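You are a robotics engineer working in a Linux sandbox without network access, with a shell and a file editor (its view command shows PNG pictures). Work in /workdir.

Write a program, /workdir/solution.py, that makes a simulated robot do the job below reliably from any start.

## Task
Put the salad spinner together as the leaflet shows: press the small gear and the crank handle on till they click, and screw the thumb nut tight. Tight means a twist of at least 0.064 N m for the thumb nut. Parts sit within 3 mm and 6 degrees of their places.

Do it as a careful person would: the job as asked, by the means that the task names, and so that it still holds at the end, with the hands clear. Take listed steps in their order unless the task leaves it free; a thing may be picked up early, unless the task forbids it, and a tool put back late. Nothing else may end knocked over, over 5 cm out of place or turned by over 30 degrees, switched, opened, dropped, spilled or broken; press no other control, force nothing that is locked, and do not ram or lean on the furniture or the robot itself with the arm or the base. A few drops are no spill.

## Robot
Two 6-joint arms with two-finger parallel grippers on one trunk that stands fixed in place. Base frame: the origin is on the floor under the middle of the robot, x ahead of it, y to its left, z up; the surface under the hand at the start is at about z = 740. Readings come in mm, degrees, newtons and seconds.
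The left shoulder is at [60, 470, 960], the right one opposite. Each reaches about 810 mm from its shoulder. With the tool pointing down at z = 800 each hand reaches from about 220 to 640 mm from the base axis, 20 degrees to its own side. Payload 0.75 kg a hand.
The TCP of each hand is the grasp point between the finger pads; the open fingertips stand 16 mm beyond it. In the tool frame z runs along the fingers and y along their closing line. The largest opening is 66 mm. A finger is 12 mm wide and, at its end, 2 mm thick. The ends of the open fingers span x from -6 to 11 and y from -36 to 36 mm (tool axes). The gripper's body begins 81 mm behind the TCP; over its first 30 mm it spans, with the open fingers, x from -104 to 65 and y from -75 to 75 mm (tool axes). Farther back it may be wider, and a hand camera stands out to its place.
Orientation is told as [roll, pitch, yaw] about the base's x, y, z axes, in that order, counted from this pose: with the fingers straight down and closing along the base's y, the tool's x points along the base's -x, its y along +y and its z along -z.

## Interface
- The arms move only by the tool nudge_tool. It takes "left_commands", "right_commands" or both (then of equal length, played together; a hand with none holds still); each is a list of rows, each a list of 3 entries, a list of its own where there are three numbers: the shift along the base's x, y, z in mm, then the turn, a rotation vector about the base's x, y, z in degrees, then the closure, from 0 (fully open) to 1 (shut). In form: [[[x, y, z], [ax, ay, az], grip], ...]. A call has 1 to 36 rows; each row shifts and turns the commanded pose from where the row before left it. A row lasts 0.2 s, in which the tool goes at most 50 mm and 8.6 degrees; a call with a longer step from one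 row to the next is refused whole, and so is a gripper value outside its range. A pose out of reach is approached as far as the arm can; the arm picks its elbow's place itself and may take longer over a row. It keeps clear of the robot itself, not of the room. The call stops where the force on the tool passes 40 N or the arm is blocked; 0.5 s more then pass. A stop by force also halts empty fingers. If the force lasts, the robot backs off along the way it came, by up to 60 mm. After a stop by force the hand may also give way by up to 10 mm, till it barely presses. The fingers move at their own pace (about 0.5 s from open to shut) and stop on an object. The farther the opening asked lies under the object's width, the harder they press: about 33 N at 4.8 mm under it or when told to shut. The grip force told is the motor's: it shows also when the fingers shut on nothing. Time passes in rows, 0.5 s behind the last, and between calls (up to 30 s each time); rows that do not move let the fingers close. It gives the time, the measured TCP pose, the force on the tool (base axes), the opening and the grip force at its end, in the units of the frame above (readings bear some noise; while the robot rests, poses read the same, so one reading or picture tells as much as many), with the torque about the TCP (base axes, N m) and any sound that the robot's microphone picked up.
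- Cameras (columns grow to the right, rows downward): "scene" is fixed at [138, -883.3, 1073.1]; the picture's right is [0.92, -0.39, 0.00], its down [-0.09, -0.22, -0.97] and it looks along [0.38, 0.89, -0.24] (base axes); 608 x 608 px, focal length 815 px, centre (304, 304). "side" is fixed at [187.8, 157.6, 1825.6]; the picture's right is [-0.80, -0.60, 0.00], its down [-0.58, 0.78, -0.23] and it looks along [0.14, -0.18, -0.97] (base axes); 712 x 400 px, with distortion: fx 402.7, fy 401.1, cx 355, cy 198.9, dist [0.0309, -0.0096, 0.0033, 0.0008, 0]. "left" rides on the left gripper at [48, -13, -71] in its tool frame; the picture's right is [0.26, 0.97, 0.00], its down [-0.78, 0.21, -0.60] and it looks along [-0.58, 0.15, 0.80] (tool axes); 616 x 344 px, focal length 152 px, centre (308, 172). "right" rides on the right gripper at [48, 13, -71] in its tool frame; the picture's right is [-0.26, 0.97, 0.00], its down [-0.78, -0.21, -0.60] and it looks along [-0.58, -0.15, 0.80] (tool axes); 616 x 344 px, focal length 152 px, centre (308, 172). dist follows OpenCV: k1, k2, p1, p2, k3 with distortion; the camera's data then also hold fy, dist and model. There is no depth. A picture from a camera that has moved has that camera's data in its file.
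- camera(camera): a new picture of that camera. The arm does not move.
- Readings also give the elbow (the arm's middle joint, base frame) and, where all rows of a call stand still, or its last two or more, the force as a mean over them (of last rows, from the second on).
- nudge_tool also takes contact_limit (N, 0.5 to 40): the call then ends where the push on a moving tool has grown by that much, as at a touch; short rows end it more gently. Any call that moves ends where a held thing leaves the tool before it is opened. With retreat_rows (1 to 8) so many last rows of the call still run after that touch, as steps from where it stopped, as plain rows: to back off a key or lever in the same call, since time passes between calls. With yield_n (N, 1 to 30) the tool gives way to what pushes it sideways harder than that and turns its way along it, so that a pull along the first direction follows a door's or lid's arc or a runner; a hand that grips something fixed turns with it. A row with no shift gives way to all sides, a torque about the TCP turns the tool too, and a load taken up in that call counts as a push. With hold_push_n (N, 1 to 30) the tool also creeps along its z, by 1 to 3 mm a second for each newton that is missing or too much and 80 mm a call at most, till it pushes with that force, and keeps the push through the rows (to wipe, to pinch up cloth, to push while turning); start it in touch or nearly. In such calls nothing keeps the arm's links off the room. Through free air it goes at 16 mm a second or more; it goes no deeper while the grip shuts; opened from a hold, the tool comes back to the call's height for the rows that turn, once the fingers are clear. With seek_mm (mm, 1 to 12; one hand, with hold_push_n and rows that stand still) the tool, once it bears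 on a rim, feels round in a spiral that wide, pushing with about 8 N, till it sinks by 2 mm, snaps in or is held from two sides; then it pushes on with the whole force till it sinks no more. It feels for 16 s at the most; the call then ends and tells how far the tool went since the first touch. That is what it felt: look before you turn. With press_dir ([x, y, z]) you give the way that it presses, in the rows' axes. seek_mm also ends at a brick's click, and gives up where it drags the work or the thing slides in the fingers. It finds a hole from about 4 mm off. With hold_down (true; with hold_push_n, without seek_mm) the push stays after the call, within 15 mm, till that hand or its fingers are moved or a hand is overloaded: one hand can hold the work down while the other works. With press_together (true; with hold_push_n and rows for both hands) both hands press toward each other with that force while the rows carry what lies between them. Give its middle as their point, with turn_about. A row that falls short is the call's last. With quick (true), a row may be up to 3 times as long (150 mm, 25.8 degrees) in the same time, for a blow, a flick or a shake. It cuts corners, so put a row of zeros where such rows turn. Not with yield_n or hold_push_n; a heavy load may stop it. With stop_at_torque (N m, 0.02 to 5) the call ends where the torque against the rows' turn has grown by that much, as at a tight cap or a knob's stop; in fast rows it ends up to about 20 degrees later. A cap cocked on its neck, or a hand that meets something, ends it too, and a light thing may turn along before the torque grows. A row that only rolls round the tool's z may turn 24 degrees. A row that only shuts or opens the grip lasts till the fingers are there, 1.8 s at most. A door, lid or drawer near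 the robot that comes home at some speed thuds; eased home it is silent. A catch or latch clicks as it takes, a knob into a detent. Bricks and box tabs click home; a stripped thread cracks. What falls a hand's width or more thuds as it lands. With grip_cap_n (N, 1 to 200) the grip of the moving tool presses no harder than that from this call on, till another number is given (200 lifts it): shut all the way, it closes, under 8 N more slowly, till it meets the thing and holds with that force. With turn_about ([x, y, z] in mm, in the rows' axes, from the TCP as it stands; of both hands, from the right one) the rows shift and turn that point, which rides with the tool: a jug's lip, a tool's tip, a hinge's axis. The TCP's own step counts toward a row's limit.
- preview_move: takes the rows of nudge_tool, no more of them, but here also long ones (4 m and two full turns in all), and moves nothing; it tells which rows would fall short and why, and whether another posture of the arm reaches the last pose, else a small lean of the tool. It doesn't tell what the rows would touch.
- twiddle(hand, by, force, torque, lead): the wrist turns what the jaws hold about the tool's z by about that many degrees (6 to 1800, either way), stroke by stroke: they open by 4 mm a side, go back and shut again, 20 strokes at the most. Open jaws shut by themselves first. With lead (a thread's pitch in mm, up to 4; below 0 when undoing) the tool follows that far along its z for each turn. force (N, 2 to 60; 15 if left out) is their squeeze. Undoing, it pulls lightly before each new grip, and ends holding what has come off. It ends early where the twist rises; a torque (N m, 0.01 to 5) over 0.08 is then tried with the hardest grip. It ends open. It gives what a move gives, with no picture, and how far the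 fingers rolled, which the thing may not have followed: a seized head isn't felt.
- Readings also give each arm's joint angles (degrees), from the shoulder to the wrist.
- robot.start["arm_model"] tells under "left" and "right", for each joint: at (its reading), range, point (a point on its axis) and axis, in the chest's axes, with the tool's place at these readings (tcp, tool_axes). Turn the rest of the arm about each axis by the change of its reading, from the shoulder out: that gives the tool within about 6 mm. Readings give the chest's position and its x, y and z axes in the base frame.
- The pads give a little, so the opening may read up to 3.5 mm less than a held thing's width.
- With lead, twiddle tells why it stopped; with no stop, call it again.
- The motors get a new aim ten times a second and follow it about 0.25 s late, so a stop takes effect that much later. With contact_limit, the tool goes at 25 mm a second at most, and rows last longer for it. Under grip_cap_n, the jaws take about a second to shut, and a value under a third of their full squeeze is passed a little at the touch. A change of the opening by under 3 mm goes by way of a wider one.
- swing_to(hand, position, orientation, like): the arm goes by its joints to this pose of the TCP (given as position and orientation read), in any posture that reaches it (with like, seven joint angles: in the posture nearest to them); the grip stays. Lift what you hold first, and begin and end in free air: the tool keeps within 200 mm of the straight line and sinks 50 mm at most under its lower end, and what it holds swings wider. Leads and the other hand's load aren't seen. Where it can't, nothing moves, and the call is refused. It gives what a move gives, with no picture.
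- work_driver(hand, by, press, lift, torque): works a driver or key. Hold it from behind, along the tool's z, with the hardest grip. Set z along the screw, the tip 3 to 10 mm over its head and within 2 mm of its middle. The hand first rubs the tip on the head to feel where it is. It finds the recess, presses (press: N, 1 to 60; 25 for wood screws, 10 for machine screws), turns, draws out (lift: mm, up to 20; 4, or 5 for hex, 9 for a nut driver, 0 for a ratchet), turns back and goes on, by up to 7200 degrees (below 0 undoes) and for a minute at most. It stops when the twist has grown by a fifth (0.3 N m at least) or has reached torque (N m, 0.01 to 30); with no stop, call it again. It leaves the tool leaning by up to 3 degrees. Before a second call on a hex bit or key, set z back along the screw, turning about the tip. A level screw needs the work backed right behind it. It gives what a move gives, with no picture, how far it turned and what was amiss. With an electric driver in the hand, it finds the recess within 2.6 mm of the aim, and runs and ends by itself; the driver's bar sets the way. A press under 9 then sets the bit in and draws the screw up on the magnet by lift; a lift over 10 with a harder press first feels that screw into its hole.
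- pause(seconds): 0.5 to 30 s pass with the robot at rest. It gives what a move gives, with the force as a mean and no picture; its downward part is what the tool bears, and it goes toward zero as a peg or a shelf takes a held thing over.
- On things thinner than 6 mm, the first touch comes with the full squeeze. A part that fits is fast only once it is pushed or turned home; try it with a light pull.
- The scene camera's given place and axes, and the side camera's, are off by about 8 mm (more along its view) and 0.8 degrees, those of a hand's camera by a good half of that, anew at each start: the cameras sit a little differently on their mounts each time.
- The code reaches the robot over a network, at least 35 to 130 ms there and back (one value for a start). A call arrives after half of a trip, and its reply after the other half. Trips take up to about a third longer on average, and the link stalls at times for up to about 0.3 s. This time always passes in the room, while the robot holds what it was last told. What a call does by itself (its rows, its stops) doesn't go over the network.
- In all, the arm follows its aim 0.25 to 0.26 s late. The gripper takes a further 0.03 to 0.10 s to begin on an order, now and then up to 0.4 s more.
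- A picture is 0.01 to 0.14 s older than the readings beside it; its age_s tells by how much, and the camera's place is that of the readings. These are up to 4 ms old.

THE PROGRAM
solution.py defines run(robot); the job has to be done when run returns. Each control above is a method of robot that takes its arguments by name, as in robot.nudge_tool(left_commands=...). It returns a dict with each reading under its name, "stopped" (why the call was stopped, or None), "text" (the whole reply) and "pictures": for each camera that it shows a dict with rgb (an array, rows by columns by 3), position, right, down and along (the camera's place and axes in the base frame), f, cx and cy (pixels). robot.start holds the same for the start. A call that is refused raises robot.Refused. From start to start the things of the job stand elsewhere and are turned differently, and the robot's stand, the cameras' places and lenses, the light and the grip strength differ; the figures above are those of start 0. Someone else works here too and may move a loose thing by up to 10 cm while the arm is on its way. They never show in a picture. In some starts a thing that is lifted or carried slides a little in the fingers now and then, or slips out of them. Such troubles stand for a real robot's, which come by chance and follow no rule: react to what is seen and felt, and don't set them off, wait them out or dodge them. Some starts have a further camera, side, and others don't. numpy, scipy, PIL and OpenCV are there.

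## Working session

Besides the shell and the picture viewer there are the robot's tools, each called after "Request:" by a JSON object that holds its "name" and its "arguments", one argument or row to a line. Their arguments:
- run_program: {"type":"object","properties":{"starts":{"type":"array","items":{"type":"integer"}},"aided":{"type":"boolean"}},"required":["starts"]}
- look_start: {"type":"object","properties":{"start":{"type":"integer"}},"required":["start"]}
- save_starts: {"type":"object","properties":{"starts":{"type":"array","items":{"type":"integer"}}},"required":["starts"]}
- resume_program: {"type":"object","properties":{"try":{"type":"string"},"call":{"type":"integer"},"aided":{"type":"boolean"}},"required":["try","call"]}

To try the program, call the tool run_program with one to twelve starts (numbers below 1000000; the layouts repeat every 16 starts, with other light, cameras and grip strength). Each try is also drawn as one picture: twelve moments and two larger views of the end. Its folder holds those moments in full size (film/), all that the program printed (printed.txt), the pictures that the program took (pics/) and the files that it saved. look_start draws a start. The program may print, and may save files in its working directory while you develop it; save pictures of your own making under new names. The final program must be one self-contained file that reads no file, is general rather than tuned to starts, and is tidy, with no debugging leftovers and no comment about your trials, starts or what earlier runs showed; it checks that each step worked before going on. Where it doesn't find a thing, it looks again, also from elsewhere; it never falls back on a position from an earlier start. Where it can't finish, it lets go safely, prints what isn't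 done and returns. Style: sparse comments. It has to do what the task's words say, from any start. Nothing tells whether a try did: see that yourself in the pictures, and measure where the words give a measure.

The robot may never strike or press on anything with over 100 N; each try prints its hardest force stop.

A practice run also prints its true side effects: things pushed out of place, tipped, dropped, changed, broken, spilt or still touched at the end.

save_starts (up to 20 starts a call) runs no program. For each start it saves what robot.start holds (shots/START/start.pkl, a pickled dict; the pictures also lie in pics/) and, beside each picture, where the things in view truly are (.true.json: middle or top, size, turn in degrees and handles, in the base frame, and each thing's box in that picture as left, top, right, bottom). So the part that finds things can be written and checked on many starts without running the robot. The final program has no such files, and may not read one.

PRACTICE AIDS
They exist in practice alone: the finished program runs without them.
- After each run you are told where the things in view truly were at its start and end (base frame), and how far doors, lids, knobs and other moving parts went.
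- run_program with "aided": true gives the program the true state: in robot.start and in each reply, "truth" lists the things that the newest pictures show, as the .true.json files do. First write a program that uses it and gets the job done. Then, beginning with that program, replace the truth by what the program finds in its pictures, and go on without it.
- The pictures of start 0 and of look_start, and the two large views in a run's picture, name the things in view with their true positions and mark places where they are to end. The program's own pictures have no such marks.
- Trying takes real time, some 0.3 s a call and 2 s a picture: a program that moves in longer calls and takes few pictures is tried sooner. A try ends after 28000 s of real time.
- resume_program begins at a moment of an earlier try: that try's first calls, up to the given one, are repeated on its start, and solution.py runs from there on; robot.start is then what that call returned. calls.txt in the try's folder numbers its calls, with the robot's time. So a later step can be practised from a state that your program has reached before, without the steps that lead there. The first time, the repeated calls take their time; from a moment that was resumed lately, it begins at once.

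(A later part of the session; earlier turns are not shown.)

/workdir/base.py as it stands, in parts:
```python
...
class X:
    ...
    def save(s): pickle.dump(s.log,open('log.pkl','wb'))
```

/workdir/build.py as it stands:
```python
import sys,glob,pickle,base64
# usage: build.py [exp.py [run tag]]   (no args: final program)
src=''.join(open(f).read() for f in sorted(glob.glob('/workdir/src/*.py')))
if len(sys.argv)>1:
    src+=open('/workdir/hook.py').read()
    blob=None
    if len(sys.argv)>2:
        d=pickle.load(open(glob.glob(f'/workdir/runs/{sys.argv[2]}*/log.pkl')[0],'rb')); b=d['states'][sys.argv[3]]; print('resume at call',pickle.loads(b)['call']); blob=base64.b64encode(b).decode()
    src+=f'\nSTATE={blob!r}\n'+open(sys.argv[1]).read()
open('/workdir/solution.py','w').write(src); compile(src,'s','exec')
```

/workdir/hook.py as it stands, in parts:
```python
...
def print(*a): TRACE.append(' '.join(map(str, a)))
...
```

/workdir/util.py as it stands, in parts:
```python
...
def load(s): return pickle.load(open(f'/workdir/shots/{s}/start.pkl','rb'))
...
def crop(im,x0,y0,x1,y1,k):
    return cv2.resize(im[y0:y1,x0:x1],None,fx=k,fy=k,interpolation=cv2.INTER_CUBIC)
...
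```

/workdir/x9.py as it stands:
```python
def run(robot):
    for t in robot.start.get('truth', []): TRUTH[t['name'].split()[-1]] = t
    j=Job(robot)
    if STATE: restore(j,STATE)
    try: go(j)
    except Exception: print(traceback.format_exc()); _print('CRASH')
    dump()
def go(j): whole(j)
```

View /workdir/runs/064_start220/film.png

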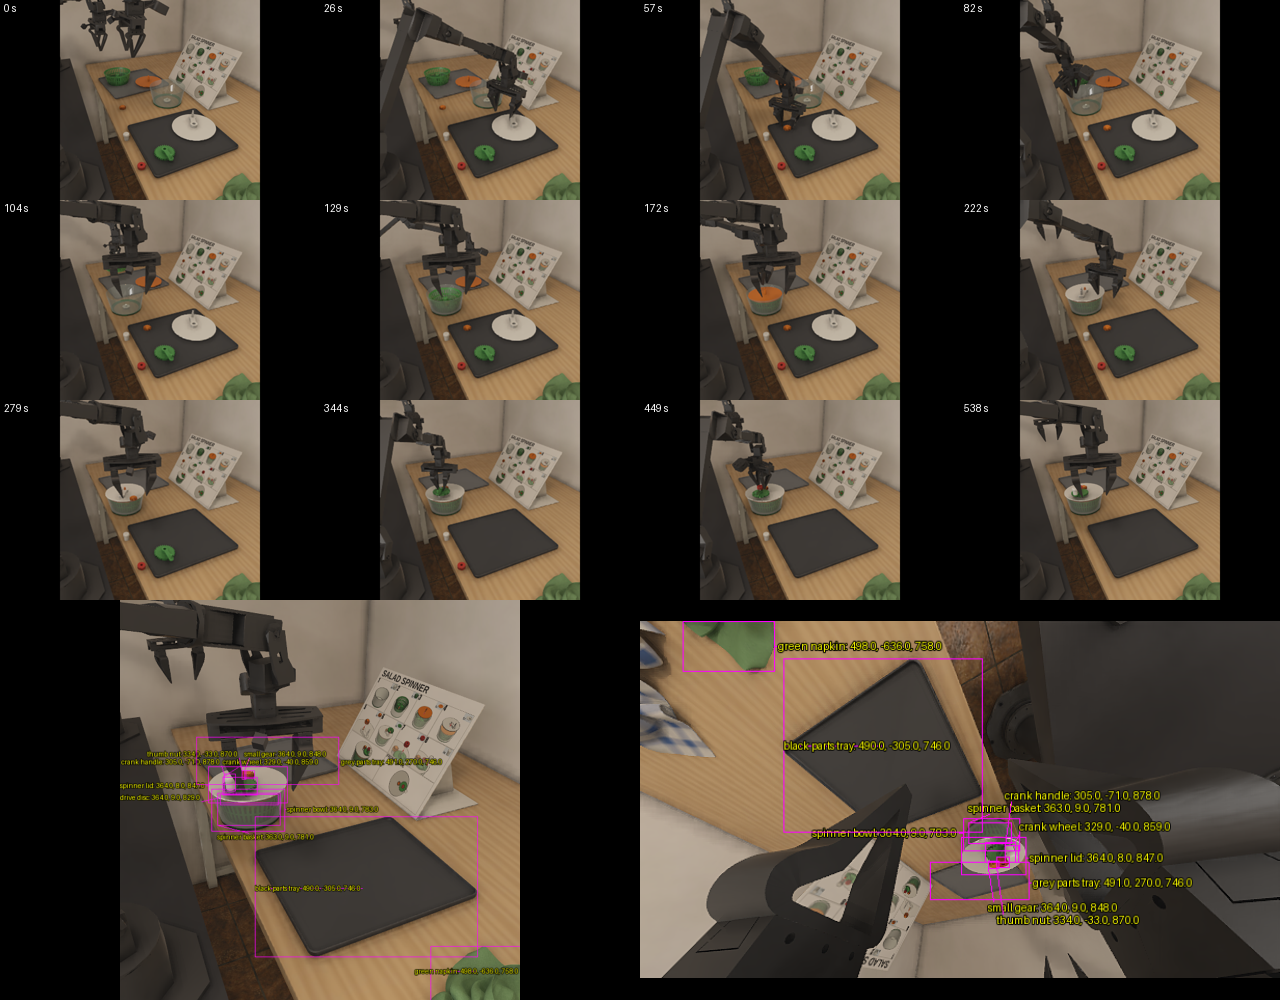

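View /workdir/runs/064_start214/film.png

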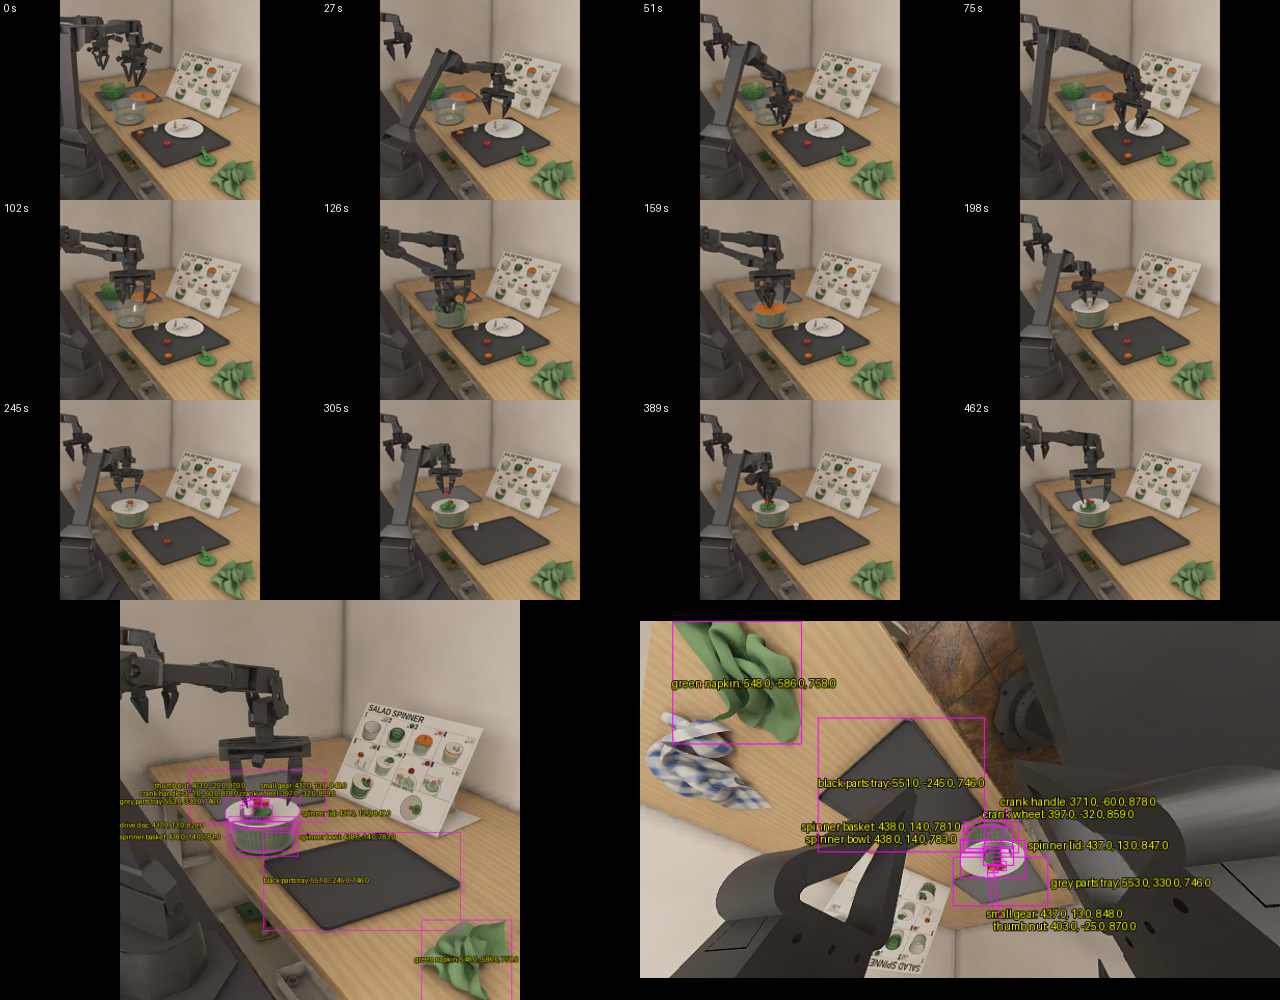

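```bash
cd /workdir; cp -r src src_064; cp solution.py solution_064.py; ls runs/064_start214; head -5 runs/064_start214/calls.txt | cut -c1-300; for d in runs/064_*; do echo "$d: $(grep -c -i snap $d/calls.txt) snaps; $(grep -i -o -E 'thud|crack' $d/calls.txt | sort | uniq -c | tr '\n' ' ')"; done
```

```text
calls.txt
film
film.png
pics
printed.txt
solution.py
1 0.1 s camera
2 1.6 s nudge_tool
3 1.7 s camera
4 3.7 s nudge_tool
5 3.7 s camera
runs/064_start212: 0 snaps; 
runs/064_start213: 0 snaps; 
runs/064_start214: 0 snaps; 
runs/064_start215: 0 snaps; 
runs/064_start216: 0 snaps; 
runs/064_start217: 0 snaps; 
runs/064_start218: 0 snaps; 
runs/064_start219: 0 snaps; 
runs/064_start220: 0 snaps; 
runs/064_start221: 0 snaps; 
runs/064_start222: 0 snaps; 
runs/064_start223: 0 snaps; 
```

Request:
{"name": "run_program", "arguments": {
  "starts": [224,225,226,227,228,229,230,231,232,233,234,235],
  "aided": false
}}

```text
start 224: the program ran to its end; ended at 527 s after 437 calls; force stops 0; side effects: none; picture: runs/065_start224/film.png
truly, at the start (base frame, mm): spinner bowl middle [516.0, -26.0, 783.0], turned 6.0 degrees; spinner basket middle [367.0, 336.0, 776.0], turned -89.0 degrees; drive disc middle [521.0, 232.0, 766.0], turned -89.0 degrees; spinner lid middle [497.0, -257.0, 771.0], turned -91.0 degrees; crank wheel middle [304.0, -365.0, 762.0], turned 93.0 degrees; small gear middle [381.0, 18.0, 747.0], turned -8.0 degrees; thumb nut middle [266.0, 21.0, 747.0], turned -18.0 degrees; crank handle middle [389.0, -103.0, 755.0], turned -173.0 degrees; grey parts tray middle [443.0, 286.0, 746.0], turned -89.0 degrees; black parts tray middle [434.0, -301.0, 746.0], turned -91.0 degrees
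truly, at the end (base frame, mm): spinner bowl middle [372.0, 0.0, 783.0], turned 5.0 degrees; spinner basket middle [372.0, 0.0, 781.0], turned -123.0 degrees; drive disc middle [371.0, -1.0, 829.0], turned -121.0 degrees; spinner lid middle [371.0, -2.0, 847.0], turned -132.0 degrees; crank wheel middle [332.0, -47.0, 859.0], turned -129.0 degrees; small gear middle [371.0, -1.0, 848.0], turned 61.0 degrees; thumb nut middle [338.0, -40.0, 870.0], turned -34.0 degrees; crank handle middle [307.0, -76.0, 878.0], turned -111.0 degrees; black parts tray middle [434.0, -301.0, 746.0], turned -91.0 degrees; grey parts tray middle [443.0, 286.0, 746.0], turned -89.0 degrees; green napkin middle [447.0, -636.0, 758.0]
The salad spinner is put together.

start 225: the program ran to its end; ended at 472 s after 392 calls; force stops 0; side effects: none; picture: runs/065_start225/film.png
truly, at the start (base frame, mm): spinner bowl middle [465.0, 35.0, 783.0], turned -90.0 degrees; spinner basket middle [353.0, 382.0, 776.0], turned -89.0 degrees; drive disc middle [508.0, 280.0, 766.0], turned -89.0 degrees; spinner lid middle [502.0, -210.0, 771.0], turned -90.0 degrees; crank wheel middle [321.0, -307.0, 762.0], turned 27.0 degrees; small gear middle [314.0, -216.0, 751.0], turned -148.0 degrees; thumb nut middle [330.0, -70.0, 747.0], turned -135.0 degrees; crank handle middle [391.0, -416.0, 755.0], turned -20.0 degrees; grey parts tray middle [429.0, 334.0, 746.0], turned -89.0 degrees; black parts tray middle [440.0, -255.0, 746.0], turned -90.0 degrees
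truly, at the end (base frame, mm): spinner bowl middle [370.0, -2.0, 783.0], turned -90.0 degrees; spinner basket middle [370.0, -2.0, 781.0], turned -129.0 degrees; drive disc middle [369.0, -2.0, 829.0], turned -126.0 degrees; spinner lid middle [369.0, -2.0, 847.0], turned -127.0 degrees; crank wheel middle [332.0, -50.0, 859.0], turned -131.0 degrees; small gear middle [369.0, -2.0, 848.0], turned 165.0 degrees; thumb nut middle [338.0, -43.0, 870.0], turned -138.0 degrees; crank handle middle [307.0, -79.0, 878.0], turned 29.0 degrees; grey parts tray middle [429.0, 334.0, 746.0], turned -89.0 degrees; black parts tray middle [435.0, -255.0, 746.0], turned -90.0 degrees; green napkin middle [448.0, -586.0, 758.0]
The salad spinner is put together.

start 226: the program ran to its end; ended at 488 s after 410 calls; force stops 0; side effects: none; picture: runs/065_start226/film.png
truly, at the start (base frame, mm): spinner bowl middle [555.0, 84.0, 783.0], turned -99.0 degrees; spinner basket middle [423.0, 420.0, 776.0], turned -88.0 degrees; drive disc middle [580.0, 321.0, 766.0], turned -88.0 degrees; spinner lid middle [552.0, -160.0, 771.0], turned -90.0 degrees; crank wheel middle [388.0, -316.0, 762.0], turned -17.0 degrees; small gear middle [365.0, 28.0, 747.0], turned -134.0 degrees; thumb nut middle [291.0, -65.0, 747.0], turned 2.0 degrees; crank handle middle [290.0, -222.0, 755.0], turned -103.0 degrees; black parts tray middle [490.0, -205.0, 746.0], turned -90.0 degrees
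truly, at the end (base frame, mm): spinner bowl middle [352.0, 34.0, 783.0], turned -99.0 degrees; spinner basket middle [353.0, 34.0, 781.0], turned -135.0 degrees; drive disc middle [352.0, 34.0, 829.0], turned -128.0 degrees; spinner lid middle [352.0, 33.0, 847.0], turned -136.0 degrees; crank wheel middle [309.0, -8.0, 859.0], turned -143.0 degrees; small gear middle [352.0, 34.0, 848.0], turned -127.0 degrees; thumb nut middle [316.0, -2.0, 870.0], turned 59.0 degrees; crank handle middle [278.0, -31.0, 878.0], turned -86.0 degrees; grey parts tray middle [500.0, 373.0, 746.0], turned -88.0 degrees; black parts tray middle [490.0, -205.0, 746.0], turned -90.0 degrees; green napkin middle [497.0, -536.0, 758.0]
The salad spinner is put together.

start 227: the program ran to its end; ended at 473 s after 387 calls; force stops 0; side effects: none; picture: runs/065_start227/film.png
truly, at the start (base frame, mm): spinner bowl middle [445.0, 73.0, 783.0], turned -105.0 degrees; spinner basket middle [426.0, 444.0, 776.0], turned -98.0 degrees; drive disc middle [562.0, 318.0, 766.0], turned -98.0 degrees; spinner lid middle [552.0, -160.0, 771.0], turned -90.0 degrees; crank wheel middle [377.0, -290.0, 762.0], turned 84.0 degrees; small gear middle [423.0, -117.0, 751.0], turned 126.0 degrees; thumb nut middle [516.0, -333.0, 751.0], turned -117.0 degrees; crank handle middle [560.0, -287.0, 759.0], turned 79.0 degrees; black parts tray middle [490.0, -205.0, 746.0], turned -90.0 degrees; grey parts tray middle [493.0, 384.0, 746.0], turned -98.0 degrees; green napkin middle [497.0, -536.0, 758.0]
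truly, at the end (base frame, mm): spinner bowl middle [414.0, 29.0, 783.0], turned -107.0 degrees; spinner basket middle [414.0, 29.0, 781.0], turned -145.0 degrees; drive disc middle [413.0, 29.0, 829.0], turned -130.0 degrees; spinner lid middle [413.0, 28.0, 847.0], turned -128.0 degrees; crank wheel middle [375.0, -19.0, 859.0], turned -132.0 degrees; small gear middle [413.0, 29.0, 848.0], turned 169.0 degrees; thumb nut middle [381.0, -12.0, 870.0], turned 30.0 degrees; crank handle middle [349.0, -47.0, 878.0], turned 115.0 degrees; grey parts tray middle [493.0, 384.0, 746.0], turned -98.0 degrees; black parts tray middle [491.0, -204.0, 746.0], turned -90.0 degrees; green napkin middle [497.0, -536.0, 758.0]
The salad spinner is put together.

start 228: the program ran to its end; ended at 431 s after 387 calls; force stops 0; side effects: none; picture: runs/065_start228/film.png
truly, at the start (base frame, mm): spinner bowl middle [420.0, -29.0, 783.0], turned 83.0 degrees; spinner basket middle [429.0, 288.0, 776.0], turned -89.0 degrees; drive disc middle [584.0, 187.0, 766.0], turned -89.0 degrees; spinner lid middle [552.0, -310.0, 771.0], turned -90.0 degrees; crank wheel middle [372.0, -429.0, 762.0], turned 149.0 degrees; small gear middle [306.0, -170.0, 747.0], turned -55.0 degrees; thumb nut middle [422.0, -301.0, 751.0], turned -22.0 degrees; crank handle middle [334.0, -263.0, 759.0], turned -91.0 degrees; grey parts tray middle [505.0, 240.0, 746.0], turned -89.0 degrees; black parts tray middle [490.0, -355.0, 746.0], turned -90.0 degrees
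truly, at the end (base frame, mm): spinner bowl middle [360.0, -8.0, 783.0], turned 88.0 degrees; spinner basket middle [361.0, -8.0, 781.0], turned -118.0 degrees; drive disc middle [361.0, -7.0, 829.0], turned -114.0 degrees; spinner lid middle [360.0, -7.0, 847.0], turned -137.0 degrees; crank wheel middle [316.0, -47.0, 859.0], turned -143.0 degrees; small gear middle [361.0, -7.0, 848.0], turned -44.0 degrees; thumb nut middle [323.0, -42.0, 870.0], turned -4.0 degrees; crank handle middle [285.0, -70.0, 878.0], turned -87.0 degrees; black parts tray middle [490.0, -355.0, 746.0], turned -90.0 degrees; grey parts tray middle [505.0, 240.0, 746.0], turned -89.0 degrees
The salad spinner is put together.

start 229: the program ran to its end; ended at 498 s after 435 calls; force stops 0; side effects: none; picture: runs/065_start229/film.png
truly, at the start (base frame, mm): spinner bowl middle [515.0, -15.0, 783.0], turned -90.0 degrees; spinner basket middle [440.0, 305.0, 776.0], turned -93.0 degrees; drive disc middle [586.0, 192.0, 766.0], turned -93.0 degrees; spinner lid middle [552.0, -260.0, 771.0], turned -90.0 degrees; crank wheel middle [382.0, -359.0, 762.0], turned -7.0 degrees; small gear middle [365.0, 42.0, 747.0], turned 97.0 degrees; thumb nut middle [377.0, -127.0, 747.0], turned 94.0 degrees; crank handle middle [333.0, -274.0, 759.0], turned 179.0 degrees; black parts tray middle [490.0, -305.0, 746.0], turned -90.0 degrees; grey parts tray middle [511.0, 251.0, 746.0], turned -93.0 degrees
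truly, at the end (base frame, mm): spinner bowl middle [395.0, 7.0, 783.0], turned -97.0 degrees; spinner basket middle [395.0, 7.0, 781.0], turned -117.0 degrees; drive disc middle [396.0, 8.0, 829.0], turned -75.0 degrees; spinner lid middle [397.0, 8.0, 847.0], turned -127.0 degrees; crank wheel middle [362.0, -41.0, 859.0], turned -116.0 degrees; small gear middle [396.0, 8.0, 848.0], turned 109.0 degrees; thumb nut middle [366.0, -32.0, 870.0], turned 100.0 degrees; crank handle middle [345.0, -76.0, 877.0], turned 148.0 degrees; black parts tray middle [490.0, -305.0, 746.0], turned -90.0 degrees; grey parts tray middle [511.0, 251.0, 746.0], turned -93.0 degrees; green napkin middle [497.0, -636.0, 758.0]
The salad spinner is put together.

start 230: the program ran to its end; ended at 545 s after 415 calls; force stops 0; side effects: none; picture: runs/065_start230/film.png
truly, at the start (base frame, mm): spinner bowl middle [438.0, 41.0, 783.0], turned -95.0 degrees; spinner basket middle [481.0, 384.0, 776.0], turned -93.0 degrees; drive disc middle [628.0, 270.0, 766.0], turned -93.0 degrees; spinner lid middle [612.0, -194.0, 772.0], turned -179.0 degrees; crank wheel middle [548.0, -439.0, 759.0], turned 70.0 degrees; small gear middle [413.0, -134.0, 751.0], turned 110.0 degrees; thumb nut middle [470.0, -276.0, 751.0], turned 93.0 degrees; crank handle middle [489.0, -140.0, 759.0], turned 122.0 degrees; grey parts tray middle [553.0, 330.0, 746.0], turned -93.0 degrees; black parts tray middle [544.0, -255.0, 746.0], turned -90.0 degrees
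truly, at the end (base frame, mm): spinner bowl middle [434.0, 33.0, 783.0], turned -81.0 degrees; spinner basket middle [433.0, 33.0, 781.0], turned -145.0 degrees; drive disc middle [433.0, 34.0, 829.0], turned -164.0 degrees; spinner lid middle [432.0, 34.0, 847.0], turned -67.0 degrees; crank wheel middle [461.0, -16.0, 859.0], turned -26.0 degrees; small gear middle [433.0, 34.0, 848.0], turned -152.0 degrees; thumb nut middle [452.0, -12.0, 872.0], turned 4.0 degrees; crank handle middle [490.0, -140.0, 759.0], turned 122.0 degrees; black parts tray middle [545.0, -254.0, 746.0], turned -90.0 degrees; grey parts tray middle [553.0, 330.0, 746.0], turned -93.0 degrees; green napkin middle [547.0, -586.0, 758.0]
Trouble: the nut is not tight.
Trouble: the nut is not tight.
Trouble: the fingers don't get round the nut.
Trouble: the fingers don't get round the nut.
Trouble: the fingers don't get round the nut.
Trouble: the fingers don't get round the nut.
Not done: screw the thumb nut tight; press the crank handle on

start 231: the program ran to its end; ended at 479 s after 396 calls; force stops 0; side effects: none; picture: runs/065_start231/film.png
truly, at the start (base frame, mm): spinner bowl middle [519.0, 131.0, 783.0], turned -84.0 degrees; spinner basket middle [428.0, 493.0, 776.0], turned -93.0 degrees; drive disc middle [575.0, 379.0, 766.0], turned -93.0 degrees; spinner lid middle [553.0, -98.0, 771.0], turned -92.0 degrees; crank wheel middle [390.0, -200.0, 762.0], turned 84.0 degrees; small gear middle [320.0, 231.0, 747.0], turned -152.0 degrees; thumb nut middle [346.0, -80.0, 751.0], turned 165.0 degrees; crank handle middle [604.0, -217.0, 759.0], turned 73.0 degrees; black parts tray middle [490.0, -141.0, 746.0], turned -92.0 degrees
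truly, at the end (base frame, mm): spinner bowl middle [390.0, 85.0, 783.0], turned -104.0 degrees; spinner basket middle [390.0, 85.0, 781.0], turned -160.0 degrees; drive disc middle [390.0, 86.0, 829.0], turned -141.0 degrees; spinner lid middle [391.0, 87.0, 847.0], turned -135.0 degrees; crank wheel middle [348.0, 45.0, 859.0], turned -141.0 degrees; small gear middle [390.0, 86.0, 848.0], turned -168.0 degrees; thumb nut middle [355.0, 51.0, 870.0], turned -145.0 degrees; crank handle middle [318.0, 21.0, 878.0], turned 110.0 degrees; black parts tray middle [490.0, -142.0, 746.0], turned -92.0 degrees; grey parts tray middle [500.0, 439.0, 746.0], turned -93.0 degrees; green napkin middle [497.0, -486.0, 758.0]
The salad spinner is put together.

start 232: the program ran to its end; ended at 497 s after 413 calls; force stops 0; side effects: none; picture: runs/065_start232/film.png
truly, at the start (base frame, mm): spinner bowl middle [522.0, -18.0, 783.0], turned -84.0 degrees; spinner basket middle [434.0, 330.0, 776.0], turned -91.0 degrees; drive disc middle [585.0, 223.0, 766.0], turned -91.0 degrees; spinner lid middle [540.0, -243.0, 771.0], turned -86.0 degrees; crank wheel middle [370.0, -371.0, 762.0], turned -131.0 degrees; small gear middle [370.0, 37.0, 747.0], turned 30.0 degrees; thumb nut middle [547.0, -378.0, 751.0], turned -62.0 degrees; crank handle middle [477.0, -377.0, 759.0], turned -174.0 degrees; black parts tray middle [481.0, -291.0, 746.0], turned -86.0 degrees; green napkin middle [497.0, -636.0, 758.0]; grey parts tray middle [508.0, 279.0, 746.0], turned -91.0 degrees
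truly, at the end (base frame, mm): spinner bowl middle [420.0, 1.0, 783.0], turned -83.0 degrees; spinner basket middle [420.0, 1.0, 781.0], turned -121.0 degrees; drive disc middle [420.0, 1.0, 829.0], turned -113.0 degrees; spinner lid middle [419.0, 0.0, 847.0], turned -138.0 degrees; crank wheel middle [375.0, -39.0, 859.0], turned -139.0 degrees; small gear middle [420.0, 1.0, 848.0], turned 60.0 degrees; thumb nut middle [381.0, -33.0, 870.0], turned -30.0 degrees; crank handle middle [345.0, -64.0, 878.0], turned -133.0 degrees; black parts tray middle [481.0, -291.0, 746.0], turned -86.0 degrees; grey parts tray middle [508.0, 279.0, 746.0], turned -91.0 degrees; green napkin middle [497.0, -636.0, 758.0]
The salad spinner is put together.

start 233: the program ran to its end; ended at 447 s after 392 calls; force stops 0; side effects: none; picture: runs/065_start233/film.png
truly, at the start (base frame, mm): spinner bowl middle [465.0, 35.0, 783.0], turned -90.0 degrees; spinner basket middle [377.0, 353.0, 776.0], turned -93.0 degrees; drive disc middle [525.0, 240.0, 766.0], turned -93.0 degrees; spinner lid middle [516.0, -257.0, 771.0], turned 138.0 degrees; crank wheel middle [313.0, -335.0, 762.0], turned 134.0 degrees; small gear middle [505.0, -88.0, 747.0], turned -100.0 degrees; thumb nut middle [286.0, 12.0, 747.0], turned 60.0 degrees; crank handle middle [286.0, -138.0, 759.0], turned 164.0 degrees; black parts tray middle [440.0, -255.0, 746.0], turned -90.0 degrees; grey parts tray middle [450.0, 299.0, 746.0], turned -93.0 degrees
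truly, at the end (base frame, mm): spinner bowl middle [354.0, 46.0, 783.0], turned -88.0 degrees; spinner basket middle [355.0, 46.0, 781.0], turned -129.0 degrees; drive disc middle [354.0, 45.0, 829.0], turned -77.0 degrees; spinner lid middle [353.0, 45.0, 847.0], turned -119.0 degrees; crank wheel middle [323.0, -7.0, 859.0], turned -124.0 degrees; small gear middle [354.0, 45.0, 848.0], turned -127.0 degrees; thumb nut middle [328.0, 0.0, 870.0], turned 54.0 degrees; crank handle middle [302.0, -39.0, 878.0], turned 70.0 degrees; black parts tray middle [440.0, -255.0, 746.0], turned -90.0 degrees; grey parts tray middle [450.0, 299.0, 746.0], turned -93.0 degrees; green napkin middle [447.0, -586.0, 758.0]
The salad spinner is put together.

start 234: the program ran to its end; ended at 470 s after 403 calls; force stops 0; side effects: none; picture: runs/065_start234/film.png
truly, at the start (base frame, mm): spinner bowl middle [533.0, 49.0, 783.0], turned -77.0 degrees; spinner basket middle [426.0, 393.0, 776.0], turned -94.0 degrees; drive disc middle [571.0, 277.0, 766.0], turned -94.0 degrees; spinner lid middle [552.0, -210.0, 771.0], turned -90.0 degrees; crank wheel middle [381.0, -310.0, 762.0], turned 57.0 degrees; small gear middle [589.0, -342.0, 751.0], turned 129.0 degrees; thumb nut middle [316.0, 2.0, 747.0], turned 106.0 degrees; crank handle middle [347.0, -154.0, 759.0], turned -48.0 degrees; grey parts tray middle [497.0, 337.0, 746.0], turned -94.0 degrees; black parts tray middle [490.0, -255.0, 746.0], turned -90.0 degrees
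truly, at the end (base frame, mm): spinner bowl middle [384.0, -6.0, 783.0], turned -87.0 degrees; spinner basket middle [384.0, -6.0, 781.0], turned -146.0 degrees; drive disc middle [384.0, -7.0, 829.0], turned -91.0 degrees; spinner lid middle [383.0, -7.0, 847.0], turned -136.0 degrees; crank wheel middle [339.0, -48.0, 859.0], turned -143.0 degrees; small gear middle [384.0, -7.0, 848.0], turned 169.0 degrees; thumb nut middle [347.0, -42.0, 870.0], turned 82.0 degrees; crank handle middle [308.0, -71.0, 878.0], turned -8.0 degrees; grey parts tray middle [497.0, 337.0, 746.0], turned -94.0 degrees; black parts tray middle [490.0, -255.0, 746.0], turned -90.0 degrees; green napkin middle [498.0, -586.0, 758.0]
The salad spinner is put together.

start 235: the program ran to its end; ended at 470 s after 400 calls; force stops 0; side effects: none; picture: runs/065_start235/film.png
truly, at the start (base frame, mm): spinner bowl middle [343.0, -57.0, 783.0], turned -102.0 degrees; spinner basket middle [352.0, 271.0, 776.0], turned -88.0 degrees; drive disc middle [509.0, 172.0, 766.0], turned -88.0 degrees; spinner lid middle [501.0, -305.0, 771.0], turned -93.0 degrees; crank wheel middle [324.0, -265.0, 762.0], turned -66.0 degrees; small gear middle [552.0, 4.0, 747.0], turned 43.0 degrees; thumb nut middle [491.0, -523.0, 747.0], turned 169.0 degrees; crank handle middle [523.0, -93.0, 755.0], turned -150.0 degrees; black parts tray middle [436.0, -347.0, 746.0], turned -93.0 degrees; grey parts tray middle [429.0, 224.0, 746.0], turned -88.0 degrees; green napkin middle [447.0, -686.0, 758.0]
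truly, at the end (base frame, mm): spinner bowl middle [358.0, -24.0, 783.0], turned -104.0 degrees; spinner basket middle [358.0, -25.0, 781.0], turned -116.0 degrees; drive disc middle [357.0, -25.0, 829.0], turned -116.0 degrees; spinner lid middle [357.0, -25.0, 847.0], turned -140.0 degrees; crank wheel middle [311.0, -63.0, 859.0], turned -146.0 degrees; small gear middle [357.0, -25.0, 848.0], turned -11.0 degrees; thumb nut middle [318.0, -58.0, 870.0], turned -61.0 degrees; crank handle middle [279.0, -85.0, 878.0], turned -93.0 degrees; black parts tray middle [436.0, -347.0, 746.0], turned -93.0 degrees; grey parts tray middle [430.0, 223.0, 746.0], turned -88.0 degrees; green napkin middle [447.0, -686.0, 758.0]
The salad spinner is put together.
```

```bash
cd /workdir; ls runs/064_start214/film runs/064_start214/pics | head -60; python3 - <<'E'
import glob,numpy as np
from PIL import Image
fs=sorted(glob.glob('/workdir/runs/064_start214/film/*.png'))
ims=[Image.open(f).convert('RGB') for f in fs]; print([ (f[-16:],i.size) for f,i in zip(fs,ims)])
ims=[i.crop((150,280,560,540)) for i in ims if i.size==(608,608)][:12]
W,H=ims[0].size; o=Image.new('RGB',(W*3,H*4))
for k,i in enumerate(ims): o.paste(i,(k%3*W,k//3*H))
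o.save('/workdir/tray214.png')
E
```

```text
runs/064_start214/film:
00_0s.png
01_27s.png
02_51s.png
03_75s.png
04_102s.png
05_126s.png
06_159s.png
07_198s.png
08_245s.png
09_305s.png
10_389s.png
11_462s.png

runs/064_start214/pics:
000_left.json
000_left.png
000_right.json
000_right.png
000_scene.json
000_scene.png
000_side.json
000_side.png
001_left.json
001_left.png
003_left.json
003_left.png
005_left.json
005_left.png
006_right.json
006_right.png
009_right.json
009_right.png
011_right.json
011_right.png
015_left.json
015_left.png
018_left.json
018_left.png
024_right.json
024_right.png
026_right.json
026_right.png
032_left.json
032_left.png
038_right.json
038_right.png
045_right.json
045_right.png
058_right.json
058_right.png
073_left.json
073_left.png
076_left.json
076_left.png
095_left.json
095_left.png
097_left.json
097_left.png
098_right.json
[('4/film/00_0s.png', (640, 400)), ('/film/01_27s.png', (640, 400)), ('/film/02_51s.png', (640, 400)), ('/film/03_75s.png', (640, 400)), ('film/04_102s.png', (640, 400)), ('film/05_126s.png', (640, 400)), ('film/06_159s.png', (640, 400)), ('film/07_198s.png', (640, 400)), ('film/08_245s.png', (640, 400)), ('film/09_305s.png', (640, 400)), ('film/10_389s.png', (640, 400)), ('film/11_462s.png', (640, 400))]Traceback (most recent call last):
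  File "<stdin>", line 6, in <module>
IndexError: list index out of range
```

View /workdir/runs/065_start230/film.png

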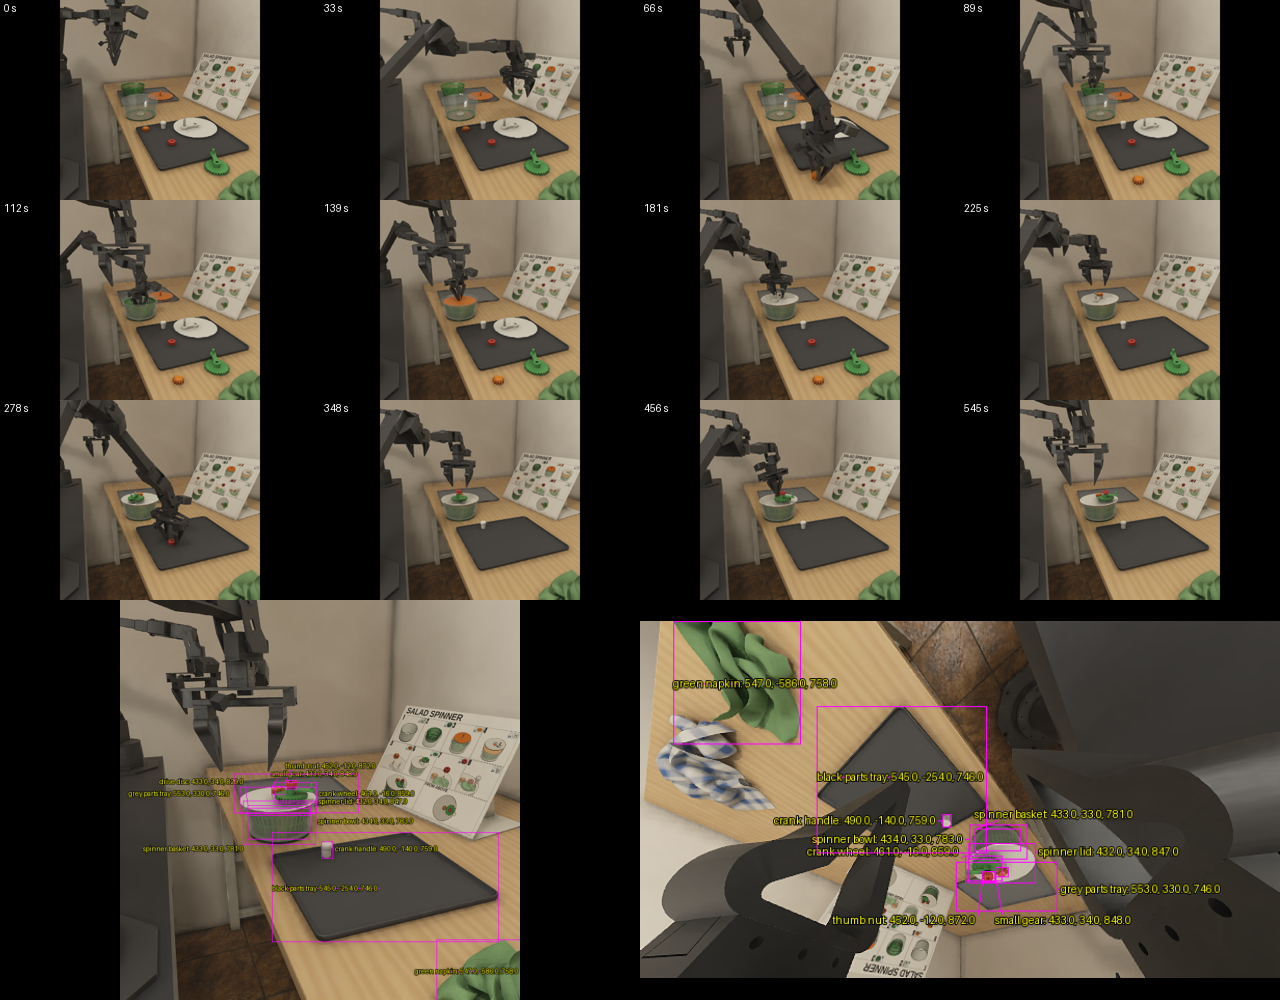

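```bash
cd /workdir; ls runs/065_start230/pics/*.png | xargs -n1 basename | tr '\n' ' '; sed -n '290,420p' runs/065_start230/calls.txt | awk '{printf "%s:%s:%s ", $1,$2,substr($4,1,3)}'
```

```text
000_left.png 000_right.png 000_scene.png 000_side.png 001_left.png 003_left.png 005_left.png 006_right.png 009_right.png 011_right.png 015_left.png 017_left.png 022_right.png 024_right.png 030_left.png 036_right.png 048_right.png 068_left.png 069_right.png 072_left.png 083_left.png 084_right.png 090_left.png 100_left.png 109_left.png 112_left.png 113_right.png 116_left.png 128_left.png 129_right.png 133_left.png 140_left.png 149_left.png 153_right.png 154_left.png 159_right.png 169_right.png 170_left.png 175_right.png 191_right.png 200_right.png 202_right.png 205_right.png 216_right.png 221_right.png 232_right.png 235_right.png 238_right.png 250_right.png 254_right.png 263_right.png 272_right.png 274_right.png 277_right.png 288_right.png 291_right.png 298_right.png 305_right.png 310_left.png 328_left.png 334_right.png 391_right.png 419_right.png 421_right.png 425_right.png 435_right.png 444_right.png 454_right.png 290:339.5:nud 291:339.6:cam 292:340.6:nud 293:343.8:nud 294:344.7:swi 295:347.5:nud 296:347.6:cam 297:351.7:nud 298:354.1:nud 299:355.0:nud 300:355.7:nud 301:356.5:nud 302:357.3:nud 303:358.1:nud 304:358.9:nud 305:360.4:nud 306:363.2:nud 307:364.8:nud 308:365.6:nud 309:367.6:nud 310:369.0:nud 311:371.8:nud 312:373.0:nud 313:373.8:nud 314:375.7:nud 315:377.3:nud 316:381.0:nud 317:382.1:nud 318:382.9:nud 319:385.1:nud 320:386.5:nud 321:389.2:nud 322:390.4:nud 323:391.2:nud 324:393.3:nud 325:394.9:nud 326:398.5:nud 327:399.9:nud 328:400.7:nud 329:403.0:nud 330:404.4:nud 331:408.6:nud 332:410.2:nud 333:411.0:nud 334:413.2:nud 335:415.1:nud 336:419.5:nud 337:421.2:nud 338:421.9:nud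 339:424.3:nud 340:425.9:nud 341:431.0:nud 342:432.2:nud 343:433.0:nud 344:435.4:nud 345:437.0:nud 346:439.0:nud 347:441.0:nud 348:441.8:nud 349:441.9:cam 350:442.7:nud 351:443.5:nud 352:444.3:nud 353:445.8:nud 354:447.2:nud 355:447.9:nud 356:448.7:nud 357:449.5:nud 358:450.2:nud 359:451.0:nud 360:451.8:nud 361:452.5:nud 362:453.3:nud 363:454.1:nud 364:454.9:nud 365:455.8:nud 366:456.5:nud 367:457.3:nud 368:458.5:nud 369:459.2:nud 370:460.6:nud 371:463.0:nud 372:464.2:nud 373:465.5:nud 374:466.9:nud 375:472.3:nud 376:472.4:cam 377:473.7:nud 378:473.8:cam 379:475.0:swi 380:475.8:nud 381:476.8:nud 382:476.8:cam 383:480.0:nud 384:482.1:nud 385:483.9:nud 386:485.0:nud 387:486.1:nud 388:487.5:nud 389:488.4:swi 390:493.9:nud 391:494.0:cam 392:499.6:nud 393:500.7:nud 394:502.7:nud 395:503.5:nud 396:504.8:swi 397:505.7:nud 398:511.1:nud 399:511.4:cam 400:514.3:nud 401:516.9:nud 402:518.5:nud 403:519.2:nud 404:521.3:nud 405:522.0:nud 406:523.4:swi 407:524.4:nud 408:529.8:nud 409:529.9:cam 410:535.5:nud 411:536.5:nud 412:538.5:nud 413:539.9:nud 414:541.1:nud 415:545.3:nud 
```

```bash
cd /workdir && python3 - <<'E'
import glob,json,numpy as np
from PIL import Image,ImageDraw
d='/workdir/runs/065_start230/pics/'
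ns='305_right 310_left 328_left 334_right 391_right 419_right 421_right 425_right 435_right'.split()
o=Image.new('RGB',(1440,1260))
for k,n in enumerate(ns):
    i=Image.open(d+n+'.png').convert('RGB').crop((188,60,428,270)).resize((480,420),Image.LANCZOS); ImageDraw.Draw(i).text((5,5),n,fill='yellow'); o.paste(i,(k%3*480,k//3*420))
    j=json.load(open(d+n+'.json')); print(n,j.get('position'),j.get('along'))
o.save('nut230.png')
E
python3 build.py x9.py
```

```text
305_right [359.4, -42.6, 989.4] [0.5153, 0.405, -0.7554]
310_left [352.3, 50.5, 993.8] [0.4645, -0.3472, -0.8147]
328_left [372.0, 56.5, 1008.1] [0.465, -0.3551, -0.811]
334_right [378.5, -52.1, 983.0] [0.5556, 0.4059, -0.7257]
391_right [437.9, -40.2, 952.1] [-0.3252, 0.4581, -0.8273]
419_right [369.8, -47.9, 1002.6] [0.5189, 0.3646, -0.7731]
421_right [399.6, -59.3, 965.9] [0.5722, 0.3949, -0.7188]
425_right [397.1, -59.0, 978.8] [0.571, 0.4045, -0.7145]
435_right [398.9, -53.1, 1005.6] [0.5706, 0.3723, -0.7319]
```

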